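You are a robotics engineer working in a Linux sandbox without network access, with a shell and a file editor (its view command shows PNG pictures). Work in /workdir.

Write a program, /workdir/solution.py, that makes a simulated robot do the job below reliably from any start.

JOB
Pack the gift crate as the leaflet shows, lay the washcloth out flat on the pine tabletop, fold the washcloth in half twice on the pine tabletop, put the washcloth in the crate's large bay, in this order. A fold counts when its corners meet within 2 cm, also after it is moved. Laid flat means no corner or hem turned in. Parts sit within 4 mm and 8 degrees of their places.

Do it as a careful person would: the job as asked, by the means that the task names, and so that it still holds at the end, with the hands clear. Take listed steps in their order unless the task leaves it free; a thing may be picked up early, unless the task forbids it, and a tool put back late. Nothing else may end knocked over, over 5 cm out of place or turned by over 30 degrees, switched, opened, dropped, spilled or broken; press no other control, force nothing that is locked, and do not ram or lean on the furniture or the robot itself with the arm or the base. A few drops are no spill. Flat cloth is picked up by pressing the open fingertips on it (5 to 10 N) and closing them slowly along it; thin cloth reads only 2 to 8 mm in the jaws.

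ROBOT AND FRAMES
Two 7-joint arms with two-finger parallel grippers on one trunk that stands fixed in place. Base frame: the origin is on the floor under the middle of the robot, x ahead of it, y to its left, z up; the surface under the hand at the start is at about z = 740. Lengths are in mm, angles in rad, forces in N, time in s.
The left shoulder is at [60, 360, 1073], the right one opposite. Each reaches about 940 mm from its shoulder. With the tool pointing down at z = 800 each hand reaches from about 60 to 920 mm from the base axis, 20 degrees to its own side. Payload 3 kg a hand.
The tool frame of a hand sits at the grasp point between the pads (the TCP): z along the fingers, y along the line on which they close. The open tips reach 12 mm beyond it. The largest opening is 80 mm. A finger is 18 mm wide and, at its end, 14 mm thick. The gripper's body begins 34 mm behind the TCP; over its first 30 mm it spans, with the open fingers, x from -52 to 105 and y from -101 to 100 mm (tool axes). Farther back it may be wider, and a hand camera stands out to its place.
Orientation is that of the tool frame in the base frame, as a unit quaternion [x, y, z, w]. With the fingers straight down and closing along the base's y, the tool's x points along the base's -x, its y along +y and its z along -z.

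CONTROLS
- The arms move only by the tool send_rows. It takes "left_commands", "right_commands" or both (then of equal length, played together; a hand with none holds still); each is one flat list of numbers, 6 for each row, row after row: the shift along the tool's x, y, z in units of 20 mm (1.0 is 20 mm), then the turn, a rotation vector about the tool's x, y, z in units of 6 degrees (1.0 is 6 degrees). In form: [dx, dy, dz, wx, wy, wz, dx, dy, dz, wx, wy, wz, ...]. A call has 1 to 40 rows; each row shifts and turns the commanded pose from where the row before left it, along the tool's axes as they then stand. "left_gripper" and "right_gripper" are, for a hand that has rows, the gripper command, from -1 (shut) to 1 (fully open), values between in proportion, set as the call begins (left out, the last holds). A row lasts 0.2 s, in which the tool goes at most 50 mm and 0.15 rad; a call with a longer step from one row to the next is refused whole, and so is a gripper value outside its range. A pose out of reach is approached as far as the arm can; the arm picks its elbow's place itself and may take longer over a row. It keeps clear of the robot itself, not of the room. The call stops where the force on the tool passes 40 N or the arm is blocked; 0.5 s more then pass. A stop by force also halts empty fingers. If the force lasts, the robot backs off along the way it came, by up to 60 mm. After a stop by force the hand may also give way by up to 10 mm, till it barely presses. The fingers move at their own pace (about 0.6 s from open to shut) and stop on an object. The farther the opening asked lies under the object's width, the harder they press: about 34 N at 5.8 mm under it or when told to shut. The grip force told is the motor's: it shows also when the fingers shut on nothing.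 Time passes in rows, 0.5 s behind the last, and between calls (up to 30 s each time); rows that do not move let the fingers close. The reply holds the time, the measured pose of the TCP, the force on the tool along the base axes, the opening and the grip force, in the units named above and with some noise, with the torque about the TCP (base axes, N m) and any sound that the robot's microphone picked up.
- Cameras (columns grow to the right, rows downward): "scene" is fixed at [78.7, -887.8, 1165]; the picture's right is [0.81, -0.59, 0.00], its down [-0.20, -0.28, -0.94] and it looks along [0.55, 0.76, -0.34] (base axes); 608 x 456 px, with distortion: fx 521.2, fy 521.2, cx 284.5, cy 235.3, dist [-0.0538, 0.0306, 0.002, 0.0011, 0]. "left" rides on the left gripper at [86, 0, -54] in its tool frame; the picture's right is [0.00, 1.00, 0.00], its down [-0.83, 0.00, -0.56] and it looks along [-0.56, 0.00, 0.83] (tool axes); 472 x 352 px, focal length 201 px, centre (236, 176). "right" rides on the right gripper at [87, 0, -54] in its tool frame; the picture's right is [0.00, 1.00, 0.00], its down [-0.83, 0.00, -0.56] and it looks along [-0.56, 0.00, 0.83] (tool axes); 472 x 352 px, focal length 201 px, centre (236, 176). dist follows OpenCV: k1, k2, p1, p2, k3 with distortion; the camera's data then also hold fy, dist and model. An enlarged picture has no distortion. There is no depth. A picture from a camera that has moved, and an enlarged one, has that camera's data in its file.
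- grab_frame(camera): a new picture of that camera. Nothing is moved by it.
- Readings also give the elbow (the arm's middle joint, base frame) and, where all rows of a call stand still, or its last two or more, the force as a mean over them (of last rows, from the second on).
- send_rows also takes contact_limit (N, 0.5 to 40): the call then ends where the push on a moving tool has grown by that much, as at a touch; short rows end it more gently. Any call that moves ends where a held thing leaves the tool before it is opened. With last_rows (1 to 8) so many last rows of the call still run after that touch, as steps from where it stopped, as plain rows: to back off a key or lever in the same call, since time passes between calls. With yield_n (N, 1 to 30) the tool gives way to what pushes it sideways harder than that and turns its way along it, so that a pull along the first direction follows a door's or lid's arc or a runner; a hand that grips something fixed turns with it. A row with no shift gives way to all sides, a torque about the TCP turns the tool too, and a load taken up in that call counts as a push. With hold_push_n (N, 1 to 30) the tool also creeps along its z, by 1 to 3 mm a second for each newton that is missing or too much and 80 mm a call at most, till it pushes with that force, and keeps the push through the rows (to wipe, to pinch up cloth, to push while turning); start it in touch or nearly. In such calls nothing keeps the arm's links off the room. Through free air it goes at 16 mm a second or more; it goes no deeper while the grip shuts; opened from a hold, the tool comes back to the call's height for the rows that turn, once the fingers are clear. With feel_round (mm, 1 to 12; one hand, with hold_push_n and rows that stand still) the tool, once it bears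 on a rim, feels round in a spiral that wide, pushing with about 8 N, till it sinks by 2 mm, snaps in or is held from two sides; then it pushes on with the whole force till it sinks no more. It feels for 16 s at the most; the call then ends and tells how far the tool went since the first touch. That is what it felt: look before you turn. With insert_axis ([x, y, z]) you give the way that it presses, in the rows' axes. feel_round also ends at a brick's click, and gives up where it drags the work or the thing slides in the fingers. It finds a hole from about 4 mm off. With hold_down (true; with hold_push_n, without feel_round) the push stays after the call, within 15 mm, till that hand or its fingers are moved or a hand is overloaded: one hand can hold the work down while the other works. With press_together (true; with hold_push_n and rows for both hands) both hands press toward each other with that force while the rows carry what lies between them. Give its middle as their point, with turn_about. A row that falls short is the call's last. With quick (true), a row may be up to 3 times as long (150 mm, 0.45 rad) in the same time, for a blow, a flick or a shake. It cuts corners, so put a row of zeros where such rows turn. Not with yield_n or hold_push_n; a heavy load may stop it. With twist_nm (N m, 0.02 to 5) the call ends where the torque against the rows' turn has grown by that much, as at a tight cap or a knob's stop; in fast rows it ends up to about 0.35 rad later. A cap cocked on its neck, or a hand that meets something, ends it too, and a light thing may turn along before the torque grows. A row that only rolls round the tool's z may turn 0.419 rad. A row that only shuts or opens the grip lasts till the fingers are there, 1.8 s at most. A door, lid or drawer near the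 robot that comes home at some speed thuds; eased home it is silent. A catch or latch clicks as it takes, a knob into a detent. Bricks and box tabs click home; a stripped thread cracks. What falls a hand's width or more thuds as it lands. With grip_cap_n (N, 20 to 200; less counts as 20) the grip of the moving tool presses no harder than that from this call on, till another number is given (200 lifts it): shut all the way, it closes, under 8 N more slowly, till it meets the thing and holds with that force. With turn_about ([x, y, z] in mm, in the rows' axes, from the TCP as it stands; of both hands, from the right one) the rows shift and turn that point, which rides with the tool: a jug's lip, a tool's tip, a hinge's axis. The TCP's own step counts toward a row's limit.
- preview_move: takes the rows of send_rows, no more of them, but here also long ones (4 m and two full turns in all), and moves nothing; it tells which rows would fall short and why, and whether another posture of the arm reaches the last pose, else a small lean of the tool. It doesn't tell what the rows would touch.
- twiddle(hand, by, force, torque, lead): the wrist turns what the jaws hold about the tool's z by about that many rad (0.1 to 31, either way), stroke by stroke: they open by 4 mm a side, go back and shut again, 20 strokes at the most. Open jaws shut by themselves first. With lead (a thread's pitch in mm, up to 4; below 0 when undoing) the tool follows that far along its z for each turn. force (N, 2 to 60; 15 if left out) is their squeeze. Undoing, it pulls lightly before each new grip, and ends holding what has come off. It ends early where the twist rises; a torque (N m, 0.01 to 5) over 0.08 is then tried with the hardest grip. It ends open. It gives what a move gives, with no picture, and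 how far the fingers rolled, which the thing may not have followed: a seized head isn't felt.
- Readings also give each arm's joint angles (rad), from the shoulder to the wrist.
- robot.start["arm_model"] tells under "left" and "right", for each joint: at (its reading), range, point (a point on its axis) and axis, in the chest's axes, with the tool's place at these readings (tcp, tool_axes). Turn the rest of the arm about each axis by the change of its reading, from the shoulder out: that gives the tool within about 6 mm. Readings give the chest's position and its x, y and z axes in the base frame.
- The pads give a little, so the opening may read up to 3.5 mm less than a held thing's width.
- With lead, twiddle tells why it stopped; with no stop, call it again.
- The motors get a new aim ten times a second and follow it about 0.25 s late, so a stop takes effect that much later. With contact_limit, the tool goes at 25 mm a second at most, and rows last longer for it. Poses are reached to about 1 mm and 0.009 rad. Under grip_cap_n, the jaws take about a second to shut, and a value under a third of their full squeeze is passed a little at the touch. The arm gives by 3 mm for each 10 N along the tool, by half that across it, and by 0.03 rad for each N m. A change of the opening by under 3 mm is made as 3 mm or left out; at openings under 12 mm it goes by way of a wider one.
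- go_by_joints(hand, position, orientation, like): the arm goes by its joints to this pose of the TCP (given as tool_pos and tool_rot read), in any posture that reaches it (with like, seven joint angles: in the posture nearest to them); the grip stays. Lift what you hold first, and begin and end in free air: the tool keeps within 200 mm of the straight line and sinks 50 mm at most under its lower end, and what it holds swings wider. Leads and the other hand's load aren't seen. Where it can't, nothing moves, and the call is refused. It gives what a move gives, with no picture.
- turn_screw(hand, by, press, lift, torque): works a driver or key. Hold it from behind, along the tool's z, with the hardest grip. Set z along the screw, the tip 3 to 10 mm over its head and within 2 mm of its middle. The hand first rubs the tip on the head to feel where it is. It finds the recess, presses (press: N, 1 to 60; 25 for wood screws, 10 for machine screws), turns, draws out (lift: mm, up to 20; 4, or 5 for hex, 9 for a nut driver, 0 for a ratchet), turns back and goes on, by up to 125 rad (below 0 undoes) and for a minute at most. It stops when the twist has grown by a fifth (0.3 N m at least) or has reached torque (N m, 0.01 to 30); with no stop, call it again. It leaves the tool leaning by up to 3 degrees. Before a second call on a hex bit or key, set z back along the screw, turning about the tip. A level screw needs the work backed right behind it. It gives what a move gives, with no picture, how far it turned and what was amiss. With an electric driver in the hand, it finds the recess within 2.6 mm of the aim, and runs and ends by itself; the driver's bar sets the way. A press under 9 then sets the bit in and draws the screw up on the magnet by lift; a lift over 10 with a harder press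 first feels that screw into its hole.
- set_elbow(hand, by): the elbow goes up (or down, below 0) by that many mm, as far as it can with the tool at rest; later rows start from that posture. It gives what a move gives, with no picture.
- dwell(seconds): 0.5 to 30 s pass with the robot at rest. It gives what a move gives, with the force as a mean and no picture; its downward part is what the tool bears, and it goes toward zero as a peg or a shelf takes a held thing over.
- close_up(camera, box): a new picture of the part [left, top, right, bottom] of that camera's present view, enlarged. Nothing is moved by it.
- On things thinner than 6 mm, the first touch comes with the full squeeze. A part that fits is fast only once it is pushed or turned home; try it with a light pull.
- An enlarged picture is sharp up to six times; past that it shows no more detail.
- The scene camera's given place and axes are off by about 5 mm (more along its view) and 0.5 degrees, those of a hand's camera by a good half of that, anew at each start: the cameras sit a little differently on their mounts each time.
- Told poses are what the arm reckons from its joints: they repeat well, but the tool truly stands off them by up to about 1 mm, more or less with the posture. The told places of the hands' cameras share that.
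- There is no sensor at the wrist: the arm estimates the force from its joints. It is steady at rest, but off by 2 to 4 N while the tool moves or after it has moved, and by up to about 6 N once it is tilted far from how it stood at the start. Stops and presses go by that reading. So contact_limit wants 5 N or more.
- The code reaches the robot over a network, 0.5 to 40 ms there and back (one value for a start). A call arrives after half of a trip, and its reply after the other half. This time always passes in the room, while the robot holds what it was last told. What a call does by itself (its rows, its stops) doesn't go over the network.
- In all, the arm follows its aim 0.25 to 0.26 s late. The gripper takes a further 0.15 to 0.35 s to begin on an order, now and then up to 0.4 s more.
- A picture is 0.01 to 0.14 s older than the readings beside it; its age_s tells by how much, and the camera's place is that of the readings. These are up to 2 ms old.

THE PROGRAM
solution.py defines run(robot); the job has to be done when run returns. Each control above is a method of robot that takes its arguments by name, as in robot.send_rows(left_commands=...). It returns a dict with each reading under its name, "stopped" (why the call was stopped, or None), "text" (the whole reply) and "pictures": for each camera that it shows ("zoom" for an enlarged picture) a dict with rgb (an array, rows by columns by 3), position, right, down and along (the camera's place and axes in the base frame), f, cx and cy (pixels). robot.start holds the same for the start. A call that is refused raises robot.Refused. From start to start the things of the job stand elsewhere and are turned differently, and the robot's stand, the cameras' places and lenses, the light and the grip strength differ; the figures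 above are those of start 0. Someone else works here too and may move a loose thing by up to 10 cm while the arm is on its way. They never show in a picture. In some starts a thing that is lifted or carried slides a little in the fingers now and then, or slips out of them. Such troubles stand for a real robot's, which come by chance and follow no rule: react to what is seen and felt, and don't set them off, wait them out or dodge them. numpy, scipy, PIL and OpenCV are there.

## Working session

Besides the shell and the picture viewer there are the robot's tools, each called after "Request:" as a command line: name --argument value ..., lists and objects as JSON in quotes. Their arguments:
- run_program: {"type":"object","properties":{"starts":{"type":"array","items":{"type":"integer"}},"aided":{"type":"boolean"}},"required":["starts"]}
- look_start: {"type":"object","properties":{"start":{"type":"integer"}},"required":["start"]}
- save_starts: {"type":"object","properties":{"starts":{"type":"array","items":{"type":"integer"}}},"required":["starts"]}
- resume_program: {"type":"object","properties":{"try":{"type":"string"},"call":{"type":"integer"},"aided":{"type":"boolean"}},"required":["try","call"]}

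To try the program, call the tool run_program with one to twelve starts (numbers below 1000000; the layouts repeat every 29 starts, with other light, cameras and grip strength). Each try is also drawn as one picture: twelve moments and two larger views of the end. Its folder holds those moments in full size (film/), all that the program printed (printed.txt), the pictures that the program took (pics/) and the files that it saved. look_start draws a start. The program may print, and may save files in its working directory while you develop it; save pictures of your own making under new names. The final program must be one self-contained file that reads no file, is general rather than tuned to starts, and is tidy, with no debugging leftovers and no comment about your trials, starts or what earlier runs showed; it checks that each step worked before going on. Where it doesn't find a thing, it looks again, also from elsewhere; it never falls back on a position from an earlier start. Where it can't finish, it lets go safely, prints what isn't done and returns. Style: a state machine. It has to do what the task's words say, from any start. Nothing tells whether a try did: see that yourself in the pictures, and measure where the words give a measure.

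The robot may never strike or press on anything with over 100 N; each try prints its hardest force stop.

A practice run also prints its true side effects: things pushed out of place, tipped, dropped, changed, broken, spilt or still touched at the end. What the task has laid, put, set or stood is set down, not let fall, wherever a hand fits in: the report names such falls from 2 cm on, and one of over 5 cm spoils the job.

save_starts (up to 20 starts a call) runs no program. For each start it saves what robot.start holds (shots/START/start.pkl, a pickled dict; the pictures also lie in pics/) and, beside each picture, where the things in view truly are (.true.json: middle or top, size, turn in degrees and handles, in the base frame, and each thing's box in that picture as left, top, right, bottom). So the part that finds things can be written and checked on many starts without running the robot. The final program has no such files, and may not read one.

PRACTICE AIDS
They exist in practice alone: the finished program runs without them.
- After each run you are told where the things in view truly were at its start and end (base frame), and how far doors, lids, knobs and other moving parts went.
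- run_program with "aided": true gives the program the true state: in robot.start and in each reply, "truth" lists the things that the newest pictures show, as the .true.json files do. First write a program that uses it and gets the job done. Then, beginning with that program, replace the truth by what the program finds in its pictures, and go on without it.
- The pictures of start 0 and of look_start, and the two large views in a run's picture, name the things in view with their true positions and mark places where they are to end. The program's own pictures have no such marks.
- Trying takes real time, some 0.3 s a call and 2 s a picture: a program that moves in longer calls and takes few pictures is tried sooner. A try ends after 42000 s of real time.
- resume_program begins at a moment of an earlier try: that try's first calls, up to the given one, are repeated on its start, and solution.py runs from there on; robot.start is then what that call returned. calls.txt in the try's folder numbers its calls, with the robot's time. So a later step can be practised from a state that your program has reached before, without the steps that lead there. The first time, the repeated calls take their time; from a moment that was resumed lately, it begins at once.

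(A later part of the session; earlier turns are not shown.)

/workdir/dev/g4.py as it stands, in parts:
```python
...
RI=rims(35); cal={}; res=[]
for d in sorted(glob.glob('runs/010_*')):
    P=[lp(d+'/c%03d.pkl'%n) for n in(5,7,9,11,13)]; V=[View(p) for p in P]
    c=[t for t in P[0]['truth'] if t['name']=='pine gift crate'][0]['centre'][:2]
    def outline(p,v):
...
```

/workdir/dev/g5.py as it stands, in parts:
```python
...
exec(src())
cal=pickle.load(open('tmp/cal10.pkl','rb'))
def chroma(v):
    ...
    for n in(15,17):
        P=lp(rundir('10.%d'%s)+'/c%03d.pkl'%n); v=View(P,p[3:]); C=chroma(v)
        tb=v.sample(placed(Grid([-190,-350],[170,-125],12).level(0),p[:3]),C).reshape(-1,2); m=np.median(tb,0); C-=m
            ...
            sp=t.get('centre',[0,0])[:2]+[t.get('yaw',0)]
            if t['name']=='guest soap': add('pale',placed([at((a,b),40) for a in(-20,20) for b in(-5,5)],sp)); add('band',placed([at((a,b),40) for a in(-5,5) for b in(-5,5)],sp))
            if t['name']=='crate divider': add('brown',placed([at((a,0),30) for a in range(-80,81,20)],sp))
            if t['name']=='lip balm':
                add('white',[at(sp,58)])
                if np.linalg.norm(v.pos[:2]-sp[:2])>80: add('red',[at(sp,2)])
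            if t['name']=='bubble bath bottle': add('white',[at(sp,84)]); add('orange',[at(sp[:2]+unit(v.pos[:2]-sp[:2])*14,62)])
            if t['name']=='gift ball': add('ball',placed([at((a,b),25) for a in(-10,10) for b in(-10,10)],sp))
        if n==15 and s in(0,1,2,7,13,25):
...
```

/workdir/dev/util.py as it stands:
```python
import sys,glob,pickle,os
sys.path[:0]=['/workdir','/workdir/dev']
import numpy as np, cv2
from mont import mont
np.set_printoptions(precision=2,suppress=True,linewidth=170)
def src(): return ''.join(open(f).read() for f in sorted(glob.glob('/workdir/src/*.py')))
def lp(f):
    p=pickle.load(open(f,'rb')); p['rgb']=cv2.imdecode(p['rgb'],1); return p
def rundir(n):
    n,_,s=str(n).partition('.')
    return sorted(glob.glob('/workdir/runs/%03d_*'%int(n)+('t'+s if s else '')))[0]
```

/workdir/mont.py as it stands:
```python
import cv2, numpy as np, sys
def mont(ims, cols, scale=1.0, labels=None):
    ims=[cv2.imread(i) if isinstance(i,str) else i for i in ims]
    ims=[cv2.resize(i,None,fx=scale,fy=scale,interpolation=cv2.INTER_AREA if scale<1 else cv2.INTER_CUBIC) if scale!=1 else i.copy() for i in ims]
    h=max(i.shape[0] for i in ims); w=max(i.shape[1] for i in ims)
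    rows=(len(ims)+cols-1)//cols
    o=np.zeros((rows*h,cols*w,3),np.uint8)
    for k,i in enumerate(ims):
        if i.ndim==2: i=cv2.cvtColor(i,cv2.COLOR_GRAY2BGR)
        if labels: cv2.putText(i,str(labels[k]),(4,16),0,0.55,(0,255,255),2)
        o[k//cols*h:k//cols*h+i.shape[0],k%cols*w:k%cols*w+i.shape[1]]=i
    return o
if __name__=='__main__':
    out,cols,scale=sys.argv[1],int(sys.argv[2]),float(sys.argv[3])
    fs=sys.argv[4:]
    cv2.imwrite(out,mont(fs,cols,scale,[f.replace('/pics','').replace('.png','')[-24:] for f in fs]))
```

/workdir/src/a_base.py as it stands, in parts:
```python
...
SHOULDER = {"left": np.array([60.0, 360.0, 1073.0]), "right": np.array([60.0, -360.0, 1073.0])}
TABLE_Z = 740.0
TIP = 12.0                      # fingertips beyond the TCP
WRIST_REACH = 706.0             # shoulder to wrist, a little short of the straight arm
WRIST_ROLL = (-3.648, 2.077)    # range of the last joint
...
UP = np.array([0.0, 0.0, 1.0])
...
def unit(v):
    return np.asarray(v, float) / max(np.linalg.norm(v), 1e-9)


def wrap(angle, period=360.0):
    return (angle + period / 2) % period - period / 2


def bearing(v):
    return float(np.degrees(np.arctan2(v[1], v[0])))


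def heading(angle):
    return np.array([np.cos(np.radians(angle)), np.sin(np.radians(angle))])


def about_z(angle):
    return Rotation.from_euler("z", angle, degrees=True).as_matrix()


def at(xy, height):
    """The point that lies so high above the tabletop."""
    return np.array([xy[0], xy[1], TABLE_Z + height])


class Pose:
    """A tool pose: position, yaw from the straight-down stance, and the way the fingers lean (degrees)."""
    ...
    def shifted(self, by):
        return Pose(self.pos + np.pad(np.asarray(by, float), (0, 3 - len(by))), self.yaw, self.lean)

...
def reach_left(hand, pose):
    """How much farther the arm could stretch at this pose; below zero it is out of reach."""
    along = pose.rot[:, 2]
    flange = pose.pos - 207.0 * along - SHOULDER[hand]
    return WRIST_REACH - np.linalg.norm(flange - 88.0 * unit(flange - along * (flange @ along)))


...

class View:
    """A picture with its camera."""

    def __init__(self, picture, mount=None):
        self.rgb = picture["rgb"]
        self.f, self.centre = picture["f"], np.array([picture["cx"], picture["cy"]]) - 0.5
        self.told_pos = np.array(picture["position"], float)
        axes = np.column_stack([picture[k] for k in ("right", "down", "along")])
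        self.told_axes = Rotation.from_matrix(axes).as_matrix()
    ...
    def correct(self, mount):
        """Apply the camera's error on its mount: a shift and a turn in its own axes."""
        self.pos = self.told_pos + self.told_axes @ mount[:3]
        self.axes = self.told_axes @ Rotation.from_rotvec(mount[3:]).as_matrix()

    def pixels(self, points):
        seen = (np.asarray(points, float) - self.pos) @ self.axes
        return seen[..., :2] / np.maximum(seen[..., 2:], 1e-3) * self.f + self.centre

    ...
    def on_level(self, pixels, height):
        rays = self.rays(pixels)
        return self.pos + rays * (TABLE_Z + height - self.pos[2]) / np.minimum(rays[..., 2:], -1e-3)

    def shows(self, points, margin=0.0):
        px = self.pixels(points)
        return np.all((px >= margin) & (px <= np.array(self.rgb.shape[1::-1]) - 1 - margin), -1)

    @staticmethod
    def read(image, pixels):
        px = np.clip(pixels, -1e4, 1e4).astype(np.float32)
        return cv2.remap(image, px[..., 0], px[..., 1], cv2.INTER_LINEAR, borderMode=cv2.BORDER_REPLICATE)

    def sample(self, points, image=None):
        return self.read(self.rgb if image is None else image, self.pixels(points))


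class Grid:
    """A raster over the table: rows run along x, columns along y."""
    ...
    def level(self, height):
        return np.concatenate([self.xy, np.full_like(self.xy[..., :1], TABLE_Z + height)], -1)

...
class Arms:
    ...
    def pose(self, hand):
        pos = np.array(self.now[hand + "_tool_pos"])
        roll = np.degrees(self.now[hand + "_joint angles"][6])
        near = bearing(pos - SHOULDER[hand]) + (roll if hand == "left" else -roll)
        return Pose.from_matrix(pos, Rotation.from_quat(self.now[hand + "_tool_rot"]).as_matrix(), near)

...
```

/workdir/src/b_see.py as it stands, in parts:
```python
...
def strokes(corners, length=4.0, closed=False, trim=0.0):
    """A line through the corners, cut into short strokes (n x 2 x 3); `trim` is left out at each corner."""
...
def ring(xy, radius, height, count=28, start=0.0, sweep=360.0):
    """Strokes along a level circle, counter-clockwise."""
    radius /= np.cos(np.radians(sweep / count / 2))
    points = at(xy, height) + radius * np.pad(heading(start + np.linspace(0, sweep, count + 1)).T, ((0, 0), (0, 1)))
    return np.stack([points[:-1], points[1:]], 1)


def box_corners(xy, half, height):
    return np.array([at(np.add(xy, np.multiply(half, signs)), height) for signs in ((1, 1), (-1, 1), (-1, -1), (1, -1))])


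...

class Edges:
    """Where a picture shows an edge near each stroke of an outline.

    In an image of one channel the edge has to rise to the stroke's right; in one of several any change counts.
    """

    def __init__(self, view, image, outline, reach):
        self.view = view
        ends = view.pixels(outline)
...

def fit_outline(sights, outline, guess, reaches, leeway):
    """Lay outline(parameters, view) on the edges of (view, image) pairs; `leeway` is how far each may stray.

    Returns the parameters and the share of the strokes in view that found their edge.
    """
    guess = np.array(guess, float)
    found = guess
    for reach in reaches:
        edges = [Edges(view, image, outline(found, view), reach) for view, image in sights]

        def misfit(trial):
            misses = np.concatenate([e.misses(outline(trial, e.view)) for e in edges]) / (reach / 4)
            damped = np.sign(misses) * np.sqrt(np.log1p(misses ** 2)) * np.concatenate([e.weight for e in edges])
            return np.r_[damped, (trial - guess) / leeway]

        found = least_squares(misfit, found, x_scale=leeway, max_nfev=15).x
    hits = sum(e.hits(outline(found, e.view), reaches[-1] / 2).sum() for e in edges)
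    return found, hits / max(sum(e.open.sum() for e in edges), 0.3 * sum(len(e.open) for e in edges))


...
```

View /workdir/tmp/a.png

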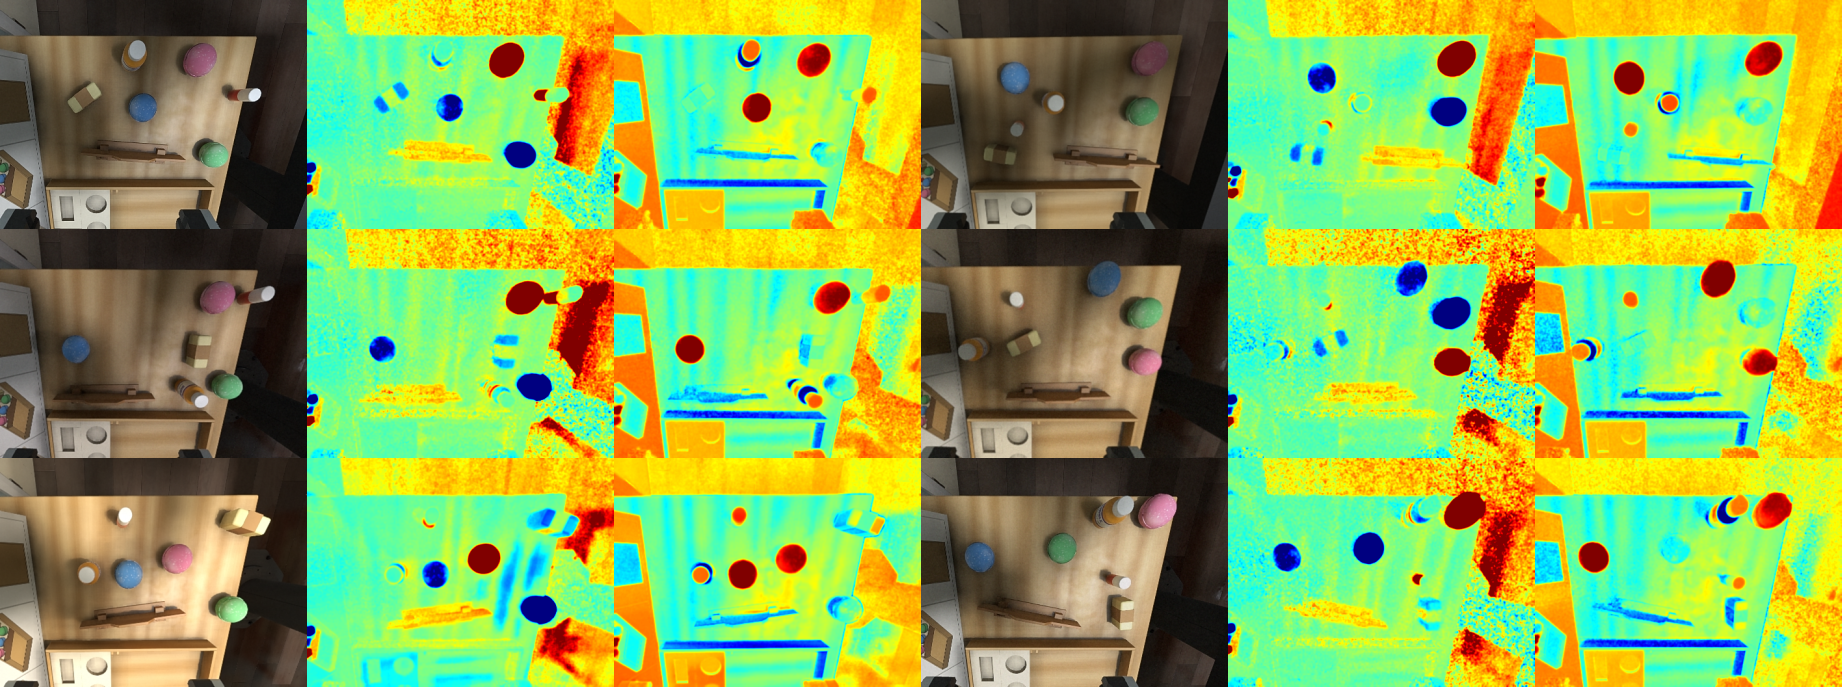

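View /workdir/tmp/b.png

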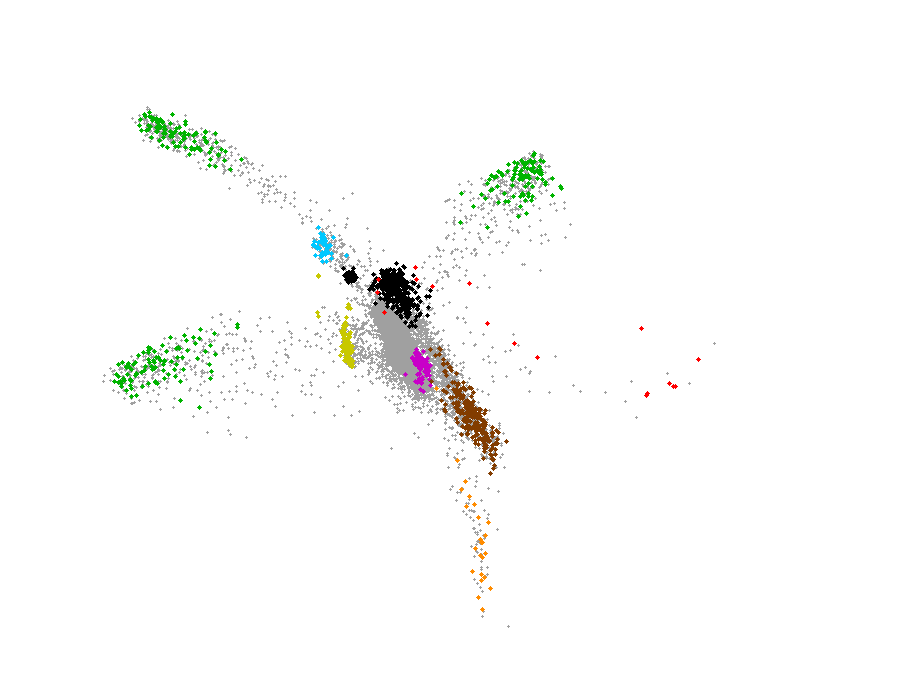

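```bash
cd /workdir && python3 - <<'E'
s=open('src/b_see.py').read()
s=s.replace("points = at(xy, height) + radius","points = np.r_[xy, height] + radius")
a=s.index("def box_corners"); b=s.index("class Edges")
s=s[:a]+'''def rectangle(xy, half, height):
    """The corners of a level rectangle, counter-clockwise."""
    return np.c_[np.add(xy, np.multiply(half, [(1, 1), (-1, 1), (-1, -1), (1, -1)])), [height] * 4]


def placed(points, spot):
    """Points of a thing's own frame, with the thing at the spot (x, y, yaw, height of its foot)."""
    return np.asarray(points, float) @ about_z(spot[2]).T + at(spot, spot[3])


def own_frame(points, spot):
    return (np.asarray(points, float) - at(spot, spot[3])) @ about_z(spot[2])


'''+s[b:]
a=s.index("def fit_outline"); 
s=s[:a]+'''def fit_outline(sights, place, guess, reaches, leeway):
    """Lay outlines on the edges in pictures.

    Each sight is (view, image, outline); place(parameters, view, outline) puts the outline in the base frame, and
    `leeway` is how far each parameter may stray. Returns them and the share of strokes that found their edge.
    """
    found = guess = np.array(guess, float)
    sights = [sight for sight in sights if len(sight[2]) >= 8]
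    if not sights:
        return found, 0.0
    for reach in reaches:
        edges = [(Edges(view, image, place(found, view, own), reach), own) for view, image, own in sights]

        def misfit(trial):
            misses = np.concatenate([e.misses(place(trial, e.view, own)) for e, own in edges]) / (reach / 4)
            damped = np.sign(misses) * np.sqrt(np.log1p(misses ** 2)) * np.concatenate([e.weight for e, _ in edges])
            return np.r_[damped, (trial - guess) / leeway]

        found = least_squares(misfit, found, x_scale=leeway, max_nfev=15).x
    hits = sum(e.hits(place(found, e.view, own), reaches[-1] / 2).sum() for e, own in edges)
    return found, hits / max(sum(e.open.sum() for e, _ in edges), 12)


def fit_spot(sights, spot, reaches, leeway):
    """Like fit_outline, for a thing that stands level."""
    found, share = fit_outline(sights, lambda trial, view, own: placed(own, np.r_[trial, spot[3]]),
                               spot[:3], reaches, leeway)
    return np.r_[found, spot[3]], share


# ---------------------------------------------------------------- seeing colours and shapes

def brightness(view):
    return view.rgb.astype(np.float32).mean(2)


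def tones(view, blur=0.5):
    """Per pixel: lightness, redness and blueness as logarithms; the last two hardly change in shadow."""
    red, green, blue = np.moveaxis(np.log(cv2.GaussianBlur(view.rgb.astype(np.float32), (0, 0), blur) + 6), -1, 0)
    return np.dstack([0.6 * green, 2 * (red - green), blue - green])


def ramp(values, low, high):
    return np.clip((values - low) / (high - low), 0, 1).astype(np.float32)


def colours(view, white):
    """How well each pixel matches each colour of the job, from 0 to 1; `white` is the camera's tone for white."""
    _, redness, blueness = np.moveaxis(tones(view, 1.0) - white, -1, 0)
    rosy = redness / 2 + 0.55 * blueness        # zero for white and for pine of any shade
    lit = ramp(brightness(view), 10, 22)
    unclipped = ramp(view.rgb.max(2).astype(float), 252, 244)
    return {
        "green": ramp(rosy, -0.2, -0.35) * ramp(blueness, 0.05, -0.05) * lit,
        "blue": ramp(blueness, 0.08, 0.18) * ramp(redness, -0.2, -0.4) * lit,
        "pink": ramp(rosy, 0.2, 0.35) * ramp(blueness, 0.0, 0.08) * ramp(redness / 2 - blueness, -0.02, 0.06) * lit,
        "red": ramp(rosy, 0.25, 0.45) * ramp(blueness, 0.0, -0.08) * lit,
        "orange": ramp(blueness, -0.5, -0.65) * ramp(rosy, 0.1, 0.04) * lit,
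        "white": ramp(np.hypot(redness / 2, blueness), 0.16, 0.07) * lit,
        "pale": ramp(rosy, -0.01, -0.08) * ramp(rosy, -0.35, -0.22) * ramp(blueness, 0.0, -0.1) * lit
                * ramp(redness, 0.5, 0.35) * (0.6 + 0.4 * unclipped),
        "brown": ramp(rosy, 0.04, 0.1) * ramp(blueness, -0.25, -0.42) * lit,
        "pine": ramp(np.abs(rosy), 0.15, 0.09) * ramp(blueness, -0.14, -0.22) * unclipped + (1 - unclipped) * 0.8,
    }


def edge_directions(image, softness):
    """The gradient of a raster along x and y, with all but the faintest edges brought to the same strength."""
    slopes = np.stack([ndimage.gaussian_filter(image, 0.9, order=order) for order in ((1, 0), (0, 1))], -1)
    return slopes / (np.linalg.norm(slopes, axis=-1, keepdims=True) + softness)


def mosaic(views, images, points):
    """The mean of what the views show at the points."""
    shown = [view.shows(points) & ~view.behind_fingers(points) for view in views]
    total = sum(view.sample(points, image) * own for view, image, own in zip(views, images, shown))
    return (total / np.maximum(sum(shown), 1)).astype(np.float32)


def match(grid, layers, radius, yaws, allowed=True):
    """The x, y and yaw at which a pattern fits best, and its score.

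    Each layer is a raster and a function that gives its weights at points of the pattern's own frame.
    """
    cells = np.ceil(radius / grid.step)
    own = Grid([-cells * grid.step] * 2, [(cells + 0.5) * grid.step] * 2, grid.step)
    scores = np.array([sum(cv2.filter2D(raster, -1, weights(own.xy @ about_z(yaw)[:2, :2]).astype(np.float32),
                                        borderType=cv2.BORDER_CONSTANT) for raster, weights in layers)
                       for yaw in yaws]) * allowed
    turn, *cell = np.unravel_index(np.argmax(scores), scores.shape)
    return np.r_[grid.xy[tuple(cell)], yaws[turn]], float(scores.max())


def box_distance(points, half, rounding=0.0):
    over = np.abs(points) - np.asarray(half) + rounding
    return np.linalg.norm(np.maximum(over, 0), axis=-1) + np.minimum(over.max(-1), 0) - rounding


def patch(half, rounding, between, weight):
    """Weights that average over the band lying `between` two distances from a rounded rectangle."""
    def weights(xy):
        distance = box_distance(xy, half, rounding)
        inside = (distance >= between[0]) & (distance <= between[1])
        return weight * inside / inside.sum()
    return weights


def disc(inner, outer, weight):
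    return patch((0, 0), 0, (inner, outer), weight)


def border(places, values):
    """The place at which the values rise most sharply, and by how much."""
    rise = ndimage.gaussian_filter1d(values, 1.5, order=1) * 1.5 * np.sqrt(2 * np.pi)
    return float(places[np.argmax(rise)]), float(rise.max())
'''
open('src/b_see.py','w').write(s)
s=open('src/a_base.py').read()
s=s.replace('''    @staticmethod
    def read(''','''    def behind_fingers(self, points):
        """Whether the points lie in the part of the picture that the hand itself takes up."""
        seen = (np.asarray(points, float) - self.pos) @ self.axes
        return seen[..., 1] > 0.2 * seen[..., 2]

    @staticmethod
    def read(''')
s=s.replace('''class View:''','''def viewing_pose(hand, target, yaw, distance, pitch=0.0):
    """A pose in reach from which the hand's camera has the target in the clear part of its picture."""
    out = unit((target - SHOULDER[hand])[:2])
    sight = CAMERA + distance * unit([-0.33, 0.0, 0.95])
    poses = (Pose(target, yaw, heading(yaw) * pitch + out * angle) for angle in range(0, 50, 2))
    return max((pose.shifted(-pose.rot @ sight) for pose in poses), key=lambda pose: min(reach_left(hand, pose), 8.0))


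class View:''')
s=s.replace('''WRIST_REACH =''','''CAMERA = np.array([86.0, 0.0, -54.0])   # in the tool frame
WRIST_REACH =''',1)
open('src/a_base.py','w').write(s)
E
cat > src/c_things.py <<'E'


# ---------------------------------------------------------------- bodies that may be in the way

class Solid:
    """An upright box on the table, with its corners rounded and its top domed as far as told."""

    def __init__(self, spot, middle, half, top, rounding=0.0, dome=0.0):
        self.spot, self.middle, self.half, self.top, self.rounding, self.dome = spot, middle, half, top, rounding, dome

    def distance(self, points):
        own = own_frame(points, self.spot)
        aside = box_distance(own[..., :2] - self.middle, self.half, self.rounding) + self.dome
        above = own[..., 2] - self.top + self.dome
        return np.hypot(np.maximum(aside, 0), np.maximum(above, 0)) + np.minimum(np.maximum(aside, above), 0) - self.dome


class Leaflet:
    """The sheet that leans back behind the crate."""
    SLANT, HEIGHT = 0.506, 265.0

    def __init__(self, foot, left_end):
        self.foot, self.left_end = foot, left_end

    def distance(self, points):
        height = points[..., 2] - TABLE_Z
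        before = (self.foot + self.SLANT * height - points[..., 0]) / np.hypot(1, self.SLANT)
        return np.maximum.reduce([before, points[..., 1] - self.left_end, height - self.HEIGHT])


class Gripper:
    """A hand as boxes in its tool frame: three for each finger, then body, camera, camera arm and wrist."""

    def __init__(self, pose, gap):
        finger = np.array([[(-9, 0, -7), (9, 14.5, TIP)], [(-10, 4, -20), (10, 21, -7)], [(-11, 4, -34), (11, 27, -20)]])
        finger += [0, gap / 2, 0]
        rest = [[(-45, -102, -126), (36, 102, -34)], [(67, -17, -73), (105, 17, -35)],
                [(30, -8, -100), (70, 8, -55)], [(-60, -60, -260), (60, 60, -126)]]
        self.pose, self.boxes = pose, np.sort(np.vstack([finger, finger * [1, -1, 1], rest]), 1)

    def distance(self, points):
        own = (points - self.pose.pos) @ self.pose.rot
        return np.min([box_distance(own - box.mean(0), (box[1] - box[0]) / 2) for box in self.boxes], 0)

    def skin(self):
        """Points all over the hand, in the tool frame."""
        points = []
        for low, high in self.boxes:
            spacing = min(high - low) / 3.5
            inside = np.array(list(itertools.product(*(np.linspace(a, b, int((b - a) / spacing) + 2)
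                                                       for a, b in zip(low, high)))))
            points.append(inside[np.any((inside == low)[:, :2], 1) | np.any(inside == high, 1)])
        return np.vstack(points)


def clearance(points, bodies):
    return np.min([body.distance(points) for body in bodies], 0)


def in_sight(view, outline, spot, bodies):
    """The strokes of an outline that none of the bodies hides."""
    if not bodies:
        return outline
    points = placed(outline.mean(1), spot)
    back = view.pos - points
    far = np.linalg.norm(back, axis=1, keepdims=True)
    shares = (4.0 + np.linspace(0, 1, 40) * np.minimum(far - 44.0, 160.0)) / far
    return outline[clearance(points[:, None] + back[:, None] * shares[..., None], bodies).min(1) > 1.0]


# ---------------------------------------------------------------- the parts

class Part:
    """A thing to be packed. Its own frame stands in the middle of its foot."""
    grips = ()          # (yaw of the hand from the part's, width in the jaws, cost)
    yaws = (0.0,)       # the turns to try when looking for it
    mouth = 35.0        # height at which its place in the crate begins
    least_score = 0.4

    def __init__(self, name, seat):
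        self.name, self.seat = name, np.array(seat, float)
        self.spot, self.packed = None, False

    def find(self, views, palettes, grid, floor=0.0, allowed=True):
        """Where the part's colours show best on the grid, or None."""
        layers = [(mosaic(views, [palette[colour] for palette in palettes], grid.level(floor + height)), weights)
                  for height, colour, weights in self.pattern()]
        found, score = match(grid, layers, self.radius + 14, self.yaws, allowed)
        return np.r_[found, floor] if score > self.least_score else None

    def sight(self, view, spot, bodies=()):
        return view, tones(view), in_sight(view, self.outline(own_frame(view.pos, spot)), spot, bodies)

    def measure(self, views, spot, bodies=(), reaches=(5.0, 2.5, 1.2)):
        leeway = (8.0, 8.0, 10.0 if len(self.yaws) > 1 else 1e-3)
        return fit_spot([self.sight(view, spot, bodies) for view in views], spot, reaches, leeway)

    def hull(self, spot, margin=0.0):
        half = np.add(self.half, margin)
        return placed(np.vstack([rectangle((0, 0), half, height) for height in (0, self.height)]), spot)


class RoundPart(Part):
    barrels = ()        # (radius, from, to) of its upright walls
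    marks = ()          # (radius, height) of the lines that run round it

    @property
    def half(self):
        return self.radius, self.radius

    @property
    def grips(self):
        return [(yaw, 2 * self.radius, 0.0) for yaw in range(0, 360, 15)]

    def solids(self, spot):
        return [Solid(spot, (0, 0), (radius, radius), top, radius) for radius, _, top in self.barrels]

    def outline(self, eye):
        toward, far = bearing(eye), np.linalg.norm(eye[:2])
        lines = [ring((0, 0), self.barrels[-1][0] - 0.3, self.height, 20)]
        if far > 2 * self.radius:
            lines += [ring((0, 0), radius, height, 10, toward - 65, 130) for radius, height in self.marks]
            for (radius, low, high), side in itertools.product(self.barrels, (-1, 1)):
                flank = radius * heading(toward + side * np.degrees(np.arccos(radius / far)))
                lines.append(strokes([np.r_[flank, low], np.r_[flank, high]], 5.0, trim=2.0))
        return np.vstack(lines)


class Bottle(RoundPart):
    radius, height, grip_height = 17.0, 84.0, 54.0
    barrels = (17.0, 0.0, 60.0), (11.2, 70.0, 84.0)
    marks = (17.0, 0.5), (17.0, 14.0), (17.0, 48.0)

    def pattern(self):
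        return (84, "white", disc(0, 9, 0.6)), (84, "white", disc(15, 20, -0.4)), (62, "orange", disc(11, 16, 0.6))


class Balm(RoundPart):
    radius, height, grip_height = 9.7, 58.0, 46.0
    barrels = (9.5, 0.0, 32.0), (9.7, 32.0, 58.0)
    marks = (9.5, 0.3), (9.7, 32.0)

    def pattern(self):
        return ((58, "white", disc(0, 8, 0.8)), (58, "white", disc(13, 19, -0.8)), (8, "red", disc(0, 9, 0.6)),
                (50, "orange", disc(11, 18, -0.6)))


class Ball(RoundPart):
    radius, height, grip_height = 24.0, 51.0, 31.5

    def __init__(self, colour, seat):
        super().__init__(colour + " ball", seat)
        self.colour = colour

    def pattern(self):
        return (25.5, self.colour, disc(0, 21, 1.0)), (25.5, self.colour, disc(28, 36, -0.8))

    def solids(self, spot):
        return [Solid(spot, (0, 0), self.half, self.height, self.radius, 23.0)]

    def outline(self, eye):
        middle = UP * self.height / 2
        back, far = unit(eye - middle), np.linalg.norm(eye - middle)
        aside = unit(np.cross(UP + [1e-3, 0, 0], back))
        circle = ring((0, 0), self.radius * np.sqrt(1 - (self.radius / far) ** 2), self.radius ** 2 / far, 36)
        return middle + circle @ np.array([aside, np.cross(back, aside), back])


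class Soap(Part):
    half, radius, height, grip_height = (28.0, 12.0), 30.0, 40.0, 34.0
    grips = (0, 24.0, 0.0), (180, 24.0, 0.0), (90, 56.0, 4.0), (270, 56.0, 4.0)
    yaws = tuple(range(0, 180, 10))
    least_score = 0.25
    BAND, EDGE = 12.0, 3.0

    def pattern(self):
        return ((40, "pale", patch((26, 10), 0, (-99, 0), 1.85)), (40, "pale", patch((10, 10), 0, (-99, 0), -1.3)),
                (40, "pale", patch(self.half, 0, (2, 8), -0.7)))

    def solids(self, spot):
        return [Solid(spot, (0, 0), self.half, self.height, self.EDGE)]

    def outline(self, eye):
        core = np.vstack([rectangle((0, 0), np.subtract(self.half, self.EDGE), height)
                          for height in (self.EDGE, self.height - self.EDGE)])
        lines = [silhouette(core, eye, self.EDGE)]
        face = np.sign(eye[1]) * self.half[1]
        for x in (-self.BAND, self.BAND):
            lines.append(strokes([(x, -10, self.height), (x, 10, self.height)], 2.5))
            if abs(eye[1]) > 0.3 * eye[2]:
                lines.append(strokes([(x, face, 3), (x, face, self.height - 3)]))
        return np.vstack(lines)


class Divider(Part):
    half, radius, height, grip_height = (97.0, 2.5), 97.0, 52.0, 46.0
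    grips = (0, 5.0, 0.0), (180, 5.0, 0.0)
    yaws = tuple(range(-90, 90, 3))
    mouth = 40.0
    least_score = 0.25
    REST = 5.0          # how high its rest holds it
    PROFILE = (97, 0), (97, 32), (40, 32), (28, 52), (-28, 52), (-40, 32), (-97, 32), (-97, 0)

    def pattern(self):
        return ((12, "brown", patch((96, 2), 0, (-99, 0), 0.3)), (27, "brown", patch((96, 2), 0, (-99, 0), 0.5)),
                (47, "brown", patch((30, 2), 0, (-99, 0), 0.2)), (16, "brown", patch((85, 12), 0, (15, 23), -0.7)))

    def solids(self, spot):
        return [Solid(spot, (0, 0), (half, 2.5), top) for half, top in ((97, 32), (38, 42), (32, 52))]

    def outline(self, eye):
        lines = []
        for a, b in itertools.pairwise(np.array(self.PROFILE, float)):
            faces_eye = (eye[[0, 2]] - a) @ ((b - a)[::-1] * [1, -1]) > 0
            edge_on = abs(eye[1]) < 0.1 * eye[2]
            if edge_on and faces_eye:
                lines += [strokes([(a[0], y, a[1]), (b[0], y, b[1])], 5.0, trim=1.0) for y in (-2.5, 2.5)]
            elif not edge_on:
                y = np.sign(eye[1]) * (-2.5 if faces_eye else 2.5)
                lines.append(strokes([(a[0], y, a[1]), (b[0], y, b[1])], 5.0 if a[1] == b[1] else 2.5, trim=1.5))
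        return np.vstack(lines)


def silhouette(corners, eye, rounding):
    """The outline of a convex body with rounded edges, from the corners of its core."""
    flat = (corners[:, :2] - eye[:2]) / (eye[2] - corners[:, 2:])
    line = strokes(corners[cv2.convexHull(flat.astype(np.float32), returnPoints=False)[:, 0]], closed=True)
    outward = np.cross(line[:, 1] - line[:, 0], eye - line[:, 0])
    return line + rounding * (outward / np.linalg.norm(outward, axis=1, keepdims=True))[:, None]


def leaflet_parts():
    """The parts in the leaflet's order, each with its seat in the crate's frame (x, y, yaw, height of its foot)."""
    return [Divider("divider", (32, 0, 90, 5)),
            Soap("soap", (128, -52, 90, 21)), Balm("lip balm", (128, 16, 0, 21)), Bottle("bottle", (128, 66, 0, 21)),
            Ball("blue", (68, 0, 0, 21)), Ball("green", (68, -63, 0, 21)), Ball("pink", (68, 63, 0, 21))]


# ---------------------------------------------------------------- the crate

class Crate:
    """The crate with its white insert; x runs from the large bay to the insert."""
    HALF, INNER, RIM, FLOOR, INSERT = (164.0, 104.0), (158.0, 98.0), 40.0, 5.0, 35.0
    BAY, BAY_HALF = (-64.5, 0.0), (92.5, 97.0)
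    POCKETS = {Soap: ((13.0, 29.0), 0.0), Balm: ((10.5, 10.5), 10.5), Bottle: ((18.0, 18.0), 18.0),
               Ball: ((21.25, 21.25), 21.25)}

    def __init__(self, parts):
        self.parts, self.spot = parts, None

    def pockets(self):
        """Middle, half size and rounding of the pockets that are still empty."""
        return [(part.seat[:2], *self.POCKETS[type(part)]) for part in self.parts
                if type(part) in self.POCKETS and not part.packed]

    def spot_of(self, seat):
        return np.r_[placed(np.r_[seat[:2], 0.0], self.spot)[:2], self.spot[2] + seat[2], seat[3]]

    def insert_hull(self):
        return placed(rectangle((92, 0), (76, 108), self.RIM), self.spot)

    def solids(self):
        walls = [((x, 0), (3, 104)) for x in (-161, 161)] + [((0, y), (164, 3)) for y in (-101, 101)]
        return ([Solid(self.spot, middle, half, self.RIM) for middle, half in walls]
                + [Solid(self.spot, (99, 0), (60, 98), self.INSERT)]
                + [Solid(self.spot, (32, y), (7.5, 3.5), 38.0) for y in (-94.5, 94.5)])

    def contents(self):
        return [solid for part in self.parts if part.packed for solid in part.solids(self.spot_of(part.seat))]

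    def find(self, view, grid):
        """Where the insert shows best on the grid, or None."""
        points = grid.level(self.INSERT)
        shown = (view.shows(points, 2.0) & ~view.behind_fingers(points))[..., None]
        tone = view.sample(points, tones(view))
        rims, rand = edge_directions(tone[..., 0], 0.01) * shown, edge_directions(-tone[..., 2], 0.02) * shown

        def across(shapes, axis):
            def weights(xy):
                distance = np.min([box_distance(xy - middle, half, rounding) for middle, half, rounding in shapes], 0)
                near = np.exp(-0.5 * (distance / grid.step) ** 2)
                return near * np.gradient(distance, grid.step, axis=axis) / near.sum()
            return weights

        pairs = [(rand, [((98, 0), (58, 96), 0.0)])] + ([(rims, self.pockets())] if self.pockets() else [])
        layers = [(np.float32(edges[..., axis]), across(shapes, axis)) for edges, shapes in pairs for axis in (0, 1)]
        found, score = match(grid, layers, 190.0, np.arange(-30.0, 31.0, 2.0))
        return np.r_[found, 0.0] if score > 0.2 * len(pairs) else None

    def sight(self, view, spot, bodies=()):
        """The edges at which a bright top meets a darker wall or pocket."""
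        lines = [ring(middle, rounding, self.INSERT, int(1.4 * rounding)) if rounding
                 else strokes(rectangle(middle, half, self.INSERT), closed=True, trim=2.0)
                 for middle, half, rounding in self.pockets()]
        walls = np.vstack([strokes(rectangle((0, 0), self.INNER, self.RIM - 0.3), 10.0, closed=True, trim=4.0),
                           strokes(rectangle((0, 0), self.HALF, self.RIM - 0.3)[::-1], 10.0, closed=True, trim=4.0)])
        back = own_frame(view.pos, spot) - walls[:, 0]
        along = (walls[:, 1] - walls[:, 0]) / np.linalg.norm(walls[:, 1] - walls[:, 0], axis=1, keepdims=True)
        lines.append(walls[np.cross(along, back)[:, 2] > 0.25 * back[:, 2]])
        return view, brightness(view), in_sight(view, np.vstack(lines), spot, bodies)

    def measure(self, view, spot, bodies=(), reaches=(5.0, 2.5, 1.2)):
        return fit_spot([self.sight(view, spot, bodies)], spot, reaches, (8.0, 8.0, 4.0))

    def calibrate(self, views, bodies):
        """From views all round the insert: the crate's spot, the camera's error on its mount, and the fit's share."""
        def place(trial, view, own):
            view.correct(trial[3:])
            return placed(own, np.r_[trial[:3], 0.0])

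        sights = [self.sight(view, self.spot, own) for view, own in zip(views, bodies)]
        found, share = fit_outline(sights, place, np.r_[self.spot[:3], np.zeros(6)], (10, 10, 6, 4, 2, 1.2, 1.2),
                                   np.r_[30.0, 30.0, 10.0, [5.0] * 3, [0.01] * 3])
        return np.r_[found[:3], 0.0], found[3:], share
E
cat > dev/g6.py <<'E'
from util import *
import time
exec(src())
_m=match
def match(*a,**k):
    global SC; r=_m(*a,**k); SC=r[1]; return r
NAME={'divider':'crate divider','soap':'guest soap','lip balm':'lip balm','bottle':'bubble bath bottle'}
cal={}
for d in sorted(glob.glob('runs/010_*')):
    t0=time.time(); parts=leaflet_parts(); C=Crate(parts); P=lp(d+'/c002.pkl'); v=View(P)
    c=[t for t in P['truth'] if t['name']=='pine gift crate'][0]['centre'][:2]
    C.spot=C.find(v,Grid((330,-450),(950,350),2.0)); print(d[-7:],'coarse',C.spot[:3]-np.r_[c,0],'%.2f'%SC,end=' ')
    V=[View(lp(d+'/c%03d.pkl'%n)) for n in(5,7,9,13)]
    C.spot,mount,q=C.calibrate(V,[()]*4); print(C.spot[:3]-np.r_[c,0],mount[:3],'%.2f'%q,end=' '); cal[d]=C.spot,mount
    white=np.median([v.sample(placed(strokes([(98,-85,35),(98,85,35)]),C.spot),tones(v)).reshape(-1,3) for v in V],(0,1)); print(white)
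    P=[lp(d+'/c%03d.pkl'%n) for n in(15,17)]; V=[View(p,mount) for p in P]; pal=[colours(v,white+[0,-.03,.07]) for v in V]
    G=Grid(C.spot[:2]+[-260,-420],C.spot[:2]+[230,-60],2.0); o=own_frame(G.level(0),C.spot)
    ok=(o[...,0]>-205)&(o[...,0]<175)&(o[...,1]<-110)&(o[...,1]>-360)
    for p in parts:
        s=p.find(V,pal,G,5.0*(p.name=='divider'),ok); sc=SC
        if s is None: print(p.name,'NONE %.2f'%sc,end='|'); continue
        s2,q=p.measure(V,s)
        t=min([t for t in P[0]['truth']+P[1]['truth'] if t['name']==NAME.get(p.name,'gift ball')],key=lambda t:np.linalg.norm(t['centre'][:2]-s[:2]))
        e=s2[:2]-t['centre'][:2]-(C.spot[:2]-c)
        print(' %s %.2f %.0f %.1f,%.1f%s q%.2f'%(p.name[:3],sc,np.linalg.norm(s[:2]-s2[:2]),*e,',%.1f'%wrap(s2[2]-t['yaw'],180) if len(p.yaws)>1 else '',q),end='|')
    print(' %.0fs'%(time.time()-t0))
pickle.dump(cal,open('tmp/cal10.pkl','wb'))
E
python3 dev/g6.py
```

```text
_start0 coarse [-2. -1.  0.] 1.35 [ 0.66  0.33 -0.11] [ 2.46  2.99 -2.41] 0.95 [ 2.79 -0.   -0.09]
 div 0.70 2 1.5,-5.0,-0.1 q0.38| soa 0.92 1 0.4,-1.2,-0.4 q0.66| lip 1.06 2 0.6,-0.4 q0.65| bot 0.90 1 -0.1,-0.7 q0.49| blu 1.00 1 -0.2,-0.3 q0.86| gre 0.97 1 0.4,-1.3 q0.72| pin 1.00 1 0.2,-0.5 q0.85| 5s
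_start1 coarse [0. 5. 0.] 1.36 [0.96 0.71 0.37] [-2.57  2.03 -0.44] 0.98 [ 2.68  0.03 -0.16]
 div 0.59 1 4.8,-5.6,0.5 q0.29| soa 0.90 1 1.0,0.7,1.1 q0.66| lip 0.86 2 -0.0,-0.3 q0.43| bot 0.80 2 1.2,0.1 q0.40| blu 1.00 1 0.5,0.5 q0.99| gre 0.99 1 0.8,-1.0 q0.60| pin 0.99 2 1.8,-1.0 q0.53| 5s
start13 coarse [ 4. -3.  0.] 1.13 [ 0.59  0.43 -0.36] [ 1.27 -3.29 -4.05] 0.99 [ 2.8   0.08 -0.09]
 div 0.55 0 1.4,-5.0,-0.4 q0.35| soa 0.94 2 0.2,0.2,0.4 q0.59| lip 1.01 3 -0.5,0.5 q0.53| bot 0.90 4 1.0,0.4 q0.44| blu 1.00 2 0.2,-1.2 q0.62| gre 0.93 1 -0.5,0.6 q0.40| pin 1.00 2 -1.0,0.3 q0.64| 5s
start14 coarse [0. 3. 0.] 0.64 [ 1.05 -0.5   0.07] [-3.43  0.2  -2.27] 0.99 [ 2.83  0.04 -0.11]
 div 0.66 2 1.8,-4.7,-0.0 q0.34| soa 0.87 3 0.0,-0.3,0.6 q0.58| lip 1.03 3 -0.7,-0.5 q0.60| bot 0.87 1 -0.8,-0.1 q0.41| blu 0.99 2 -0.3,-0.9 q0.69| gre 0.99 2 0.3,-1.0 q0.75| pin 1.00 2 -0.1,-0.5 q0.74| 5s
start15 coarse [-2. -3.  0.] 0.71 [ 1.17  0.27 -0.17] [2.78 0.19 0.86] 0.98 [ 2.99  0.17 -0.19]
 div 0.62 3 -2.1,-4.1,0.4 q0.39| soa 0.88 2 0.4,-0.6,-0.6 q0.61| lip 0.78 1 1.1,-0.7 q0.64| bot 0.85 1 0.5,-1.1 q0.37| blu 0.99 1 0.9,-0.6 q0.67| gre 0.98 1 1.1,-0.7 q0.67| pin 0.99 3 1.0,0.2 q0.74| 5s
start19 coarse [2. 7. 0.] 1.40 [ 0.03  0.98 -0.37] [-3.73  0.69 -6.75] 0.98 [ 2.83  0.11 -0.16]
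 div 0.75 1 1.5,-4.9,-0.6 q0.40| soa 0.95 2 0.5,-1.5,-0.8 q0.64| lip 0.83 2 -0.9,-0.5 q0.66| bot 0.81 4 1.5,-0.8 q0.39| blu 1.00 2 0.8,-0.6 q0.68| gre 0.99 1 -0.4,0.4 q0.67| pin 1.00 2 -0.5,0.5 q0.61| 5s
_start2 coarse [0. 1. 0.] 1.09 [ 0.2   1.48 -0.86] [-0.03  0.66  2.14] 0.81 [ 2.84  0.1  -0.17]
 div 0.54 3 3.7,-5.9,-1.1 q0.32| soa 0.93 1 0.3,-2.2,1.3 q0.49| lip 0.88 1 -0.8,-2.5 q0.45| bot 0.74 3 1.2,-3.0 q0.33| blu 1.00 2 -1.0,0.1 q0.56| gre 0.98 2 0.4,0.6 q0.50| pin 0.97 4 1.0,0.1 q0.50| 5s
start20 coarse [0. 3. 0.] 1.13 [-0.22 -0.15 -0.2 ] [ 0.43 -0.13  2.03] 0.98 [ 2.71  0.2  -0.2 ]
 div 0.42 3 0.8,-4.6,-0.2 q0.35| soa 0.92 2 0.0,-1.3,1.8 q0.51| lip 0.71 3 -1.1,-0.3 q0.44| bot 0.89 2 -1.0,-1.1 q0.43| blu 1.00 1 0.0,-0.4 q0.67| gre 1.00 1 0.1,-0.6 q0.64| pin 0.99 2 0.2,0.4 q0.68| 5s
start25 coarse [0. 3. 0.] 0.68 [-0.41  0.13  0.44] [-2.53 -2.97  2.08] 0.91 [ 3.15  0.14 -0.17]
 div 0.67 2 0.8,-4.2,0.8 q0.29| soa 0.67 2 0.9,-1.2,0.8 q0.61| lip 0.71 2 1.7,0.4 q0.65| bot 0.86 2 1.6,1.3 q0.38| blu 1.00 1 0.8,0.3 q0.49| gre 0.90 2 -1.6,-0.3 q0.46| pin 1.00 1 1.2,-0.3 q0.51| 4s
_start4 coarse [0. 3. 0.] 1.32 [-0.24  0.14  0.09] [-1.97 -0.85  0.81] 0.98 [ 2.9   0.09 -0.16]
 div 0.61 6 3.2,-3.3,0.2 q0.37| soa 0.96 2 0.6,0.6,0.5 q0.72| lip 0.84 2 0.9,0.6 q0.82| bot 0.88 2 1.0,-0.3 q0.47| blu 0.98 2 -0.4,0.5 q0.83| gre 1.00 1 0.4,-0.1 q0.94| pin 1.00 1 0.9,-0.2 q0.71| 3s
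_start7 coarse [ 4. -3.  0.] 1.35 [ 1.11 -1.07 -0.23] [ 1.52 -1.73 -0.14] 0.97 [ 2.89  0.04 -0.12]
 div 0.60 2 -0.2,-5.3,-1.2 q0.42| soa 0.66 4 0.1,-0.8,2.0 q0.58| lip 0.93 1 0.9,-0.1 q0.68| bot 0.89 1 -0.4,-0.9 q0.60| blu 0.99 1 0.5,-1.4 q0.82| gre 1.00 1 0.6,-0.2 q0.89| pin 0.99 3 0.8,-0.5 q0.69| 3s
_start9 coarse [ 2. -3.  0.] 1.14 [ 1.13 -0.23  0.13] [ 0.09 -1.4  -1.69] 0.94 [ 2.73  0.16 -0.24]
 div 0.43 2 3.6,-3.7,0.5 q0.36| soa 0.96 2 0.2,-0.6,1.6 q0.49| lip 0.85 1 -0.8,0.4 q0.40| bot 0.84 2 1.5,0.5 q0.34| blu 1.00 1 0.4,0.7 q0.78| gre 0.99 1 0.8,-0.1 q0.47| pin 1.00 2 0.5,0.3 q0.62| 3s
```

```bash
cd /workdir && cat >> dev/util.py <<'E'
def overlay(v,lines,size=440,pad=8,gain=True):
    px=np.vstack([v.pixels(l).reshape(-1,2) for l in lines if len(l)]); lo=np.maximum(px.min(0)-pad,-5); hi=np.minimum(px.max(0)+pad,[477,357]); k=size/max(hi-lo)
    im=cv2.warpAffine(v.rgb[...,::-1],np.array([[k,0,-lo[0]*k],[0,k,-lo[1]*k]]),tuple(np.int32((hi-lo)*k)),flags=cv2.INTER_CUBIC)
    if gain: im=np.uint8(np.clip(im*(230/max(np.percentile(im,99),1)),0,255))
    for l,c in zip(lines,((0,255,0),(255,0,255),(255,255,0),(0,0,255))):
        for a in (v.pixels(l.mean(1))-lo)*k: cv2.circle(im,tuple(np.int32(a*16)),18,c,-1,cv2.LINE_AA,4)
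    return im
E
cat > dev/g7.py <<'E'
from util import *
exec(src())
cal=pickle.load(open('tmp/cal10.pkl','rb')); ims=[]
NAME={'divider':'crate divider','soap':'guest soap','lip balm':'lip balm','bottle':'bubble bath bottle'}
for s,n in((7,15),(0,17),(4,15)):
    d=rundir('10.%d'%s); P=lp(d+'/c%03d.pkl'%n); v=View(P,cal[d[9:]][1])
    for p in leaflet_parts()[:4]:
        t=[t for t in P['truth'] if t['name']==NAME[p.name]][0]; sp=np.r_[t['centre'][:2],t['yaw'],t['foot_top_z'][0]-740]
        ims.append(overlay(v,[placed(p.sight(v,sp)[2],sp)],900 if p.name=='divider' else 330))
cv2.imwrite('tmp/a.png',mont([mont(ims[::4],1,1.),mont([m for k,m in enumerate(ims) if k%4],3,1.)],2,1.))
E
python3 dev/g7.py
```

```text
(no output)
```

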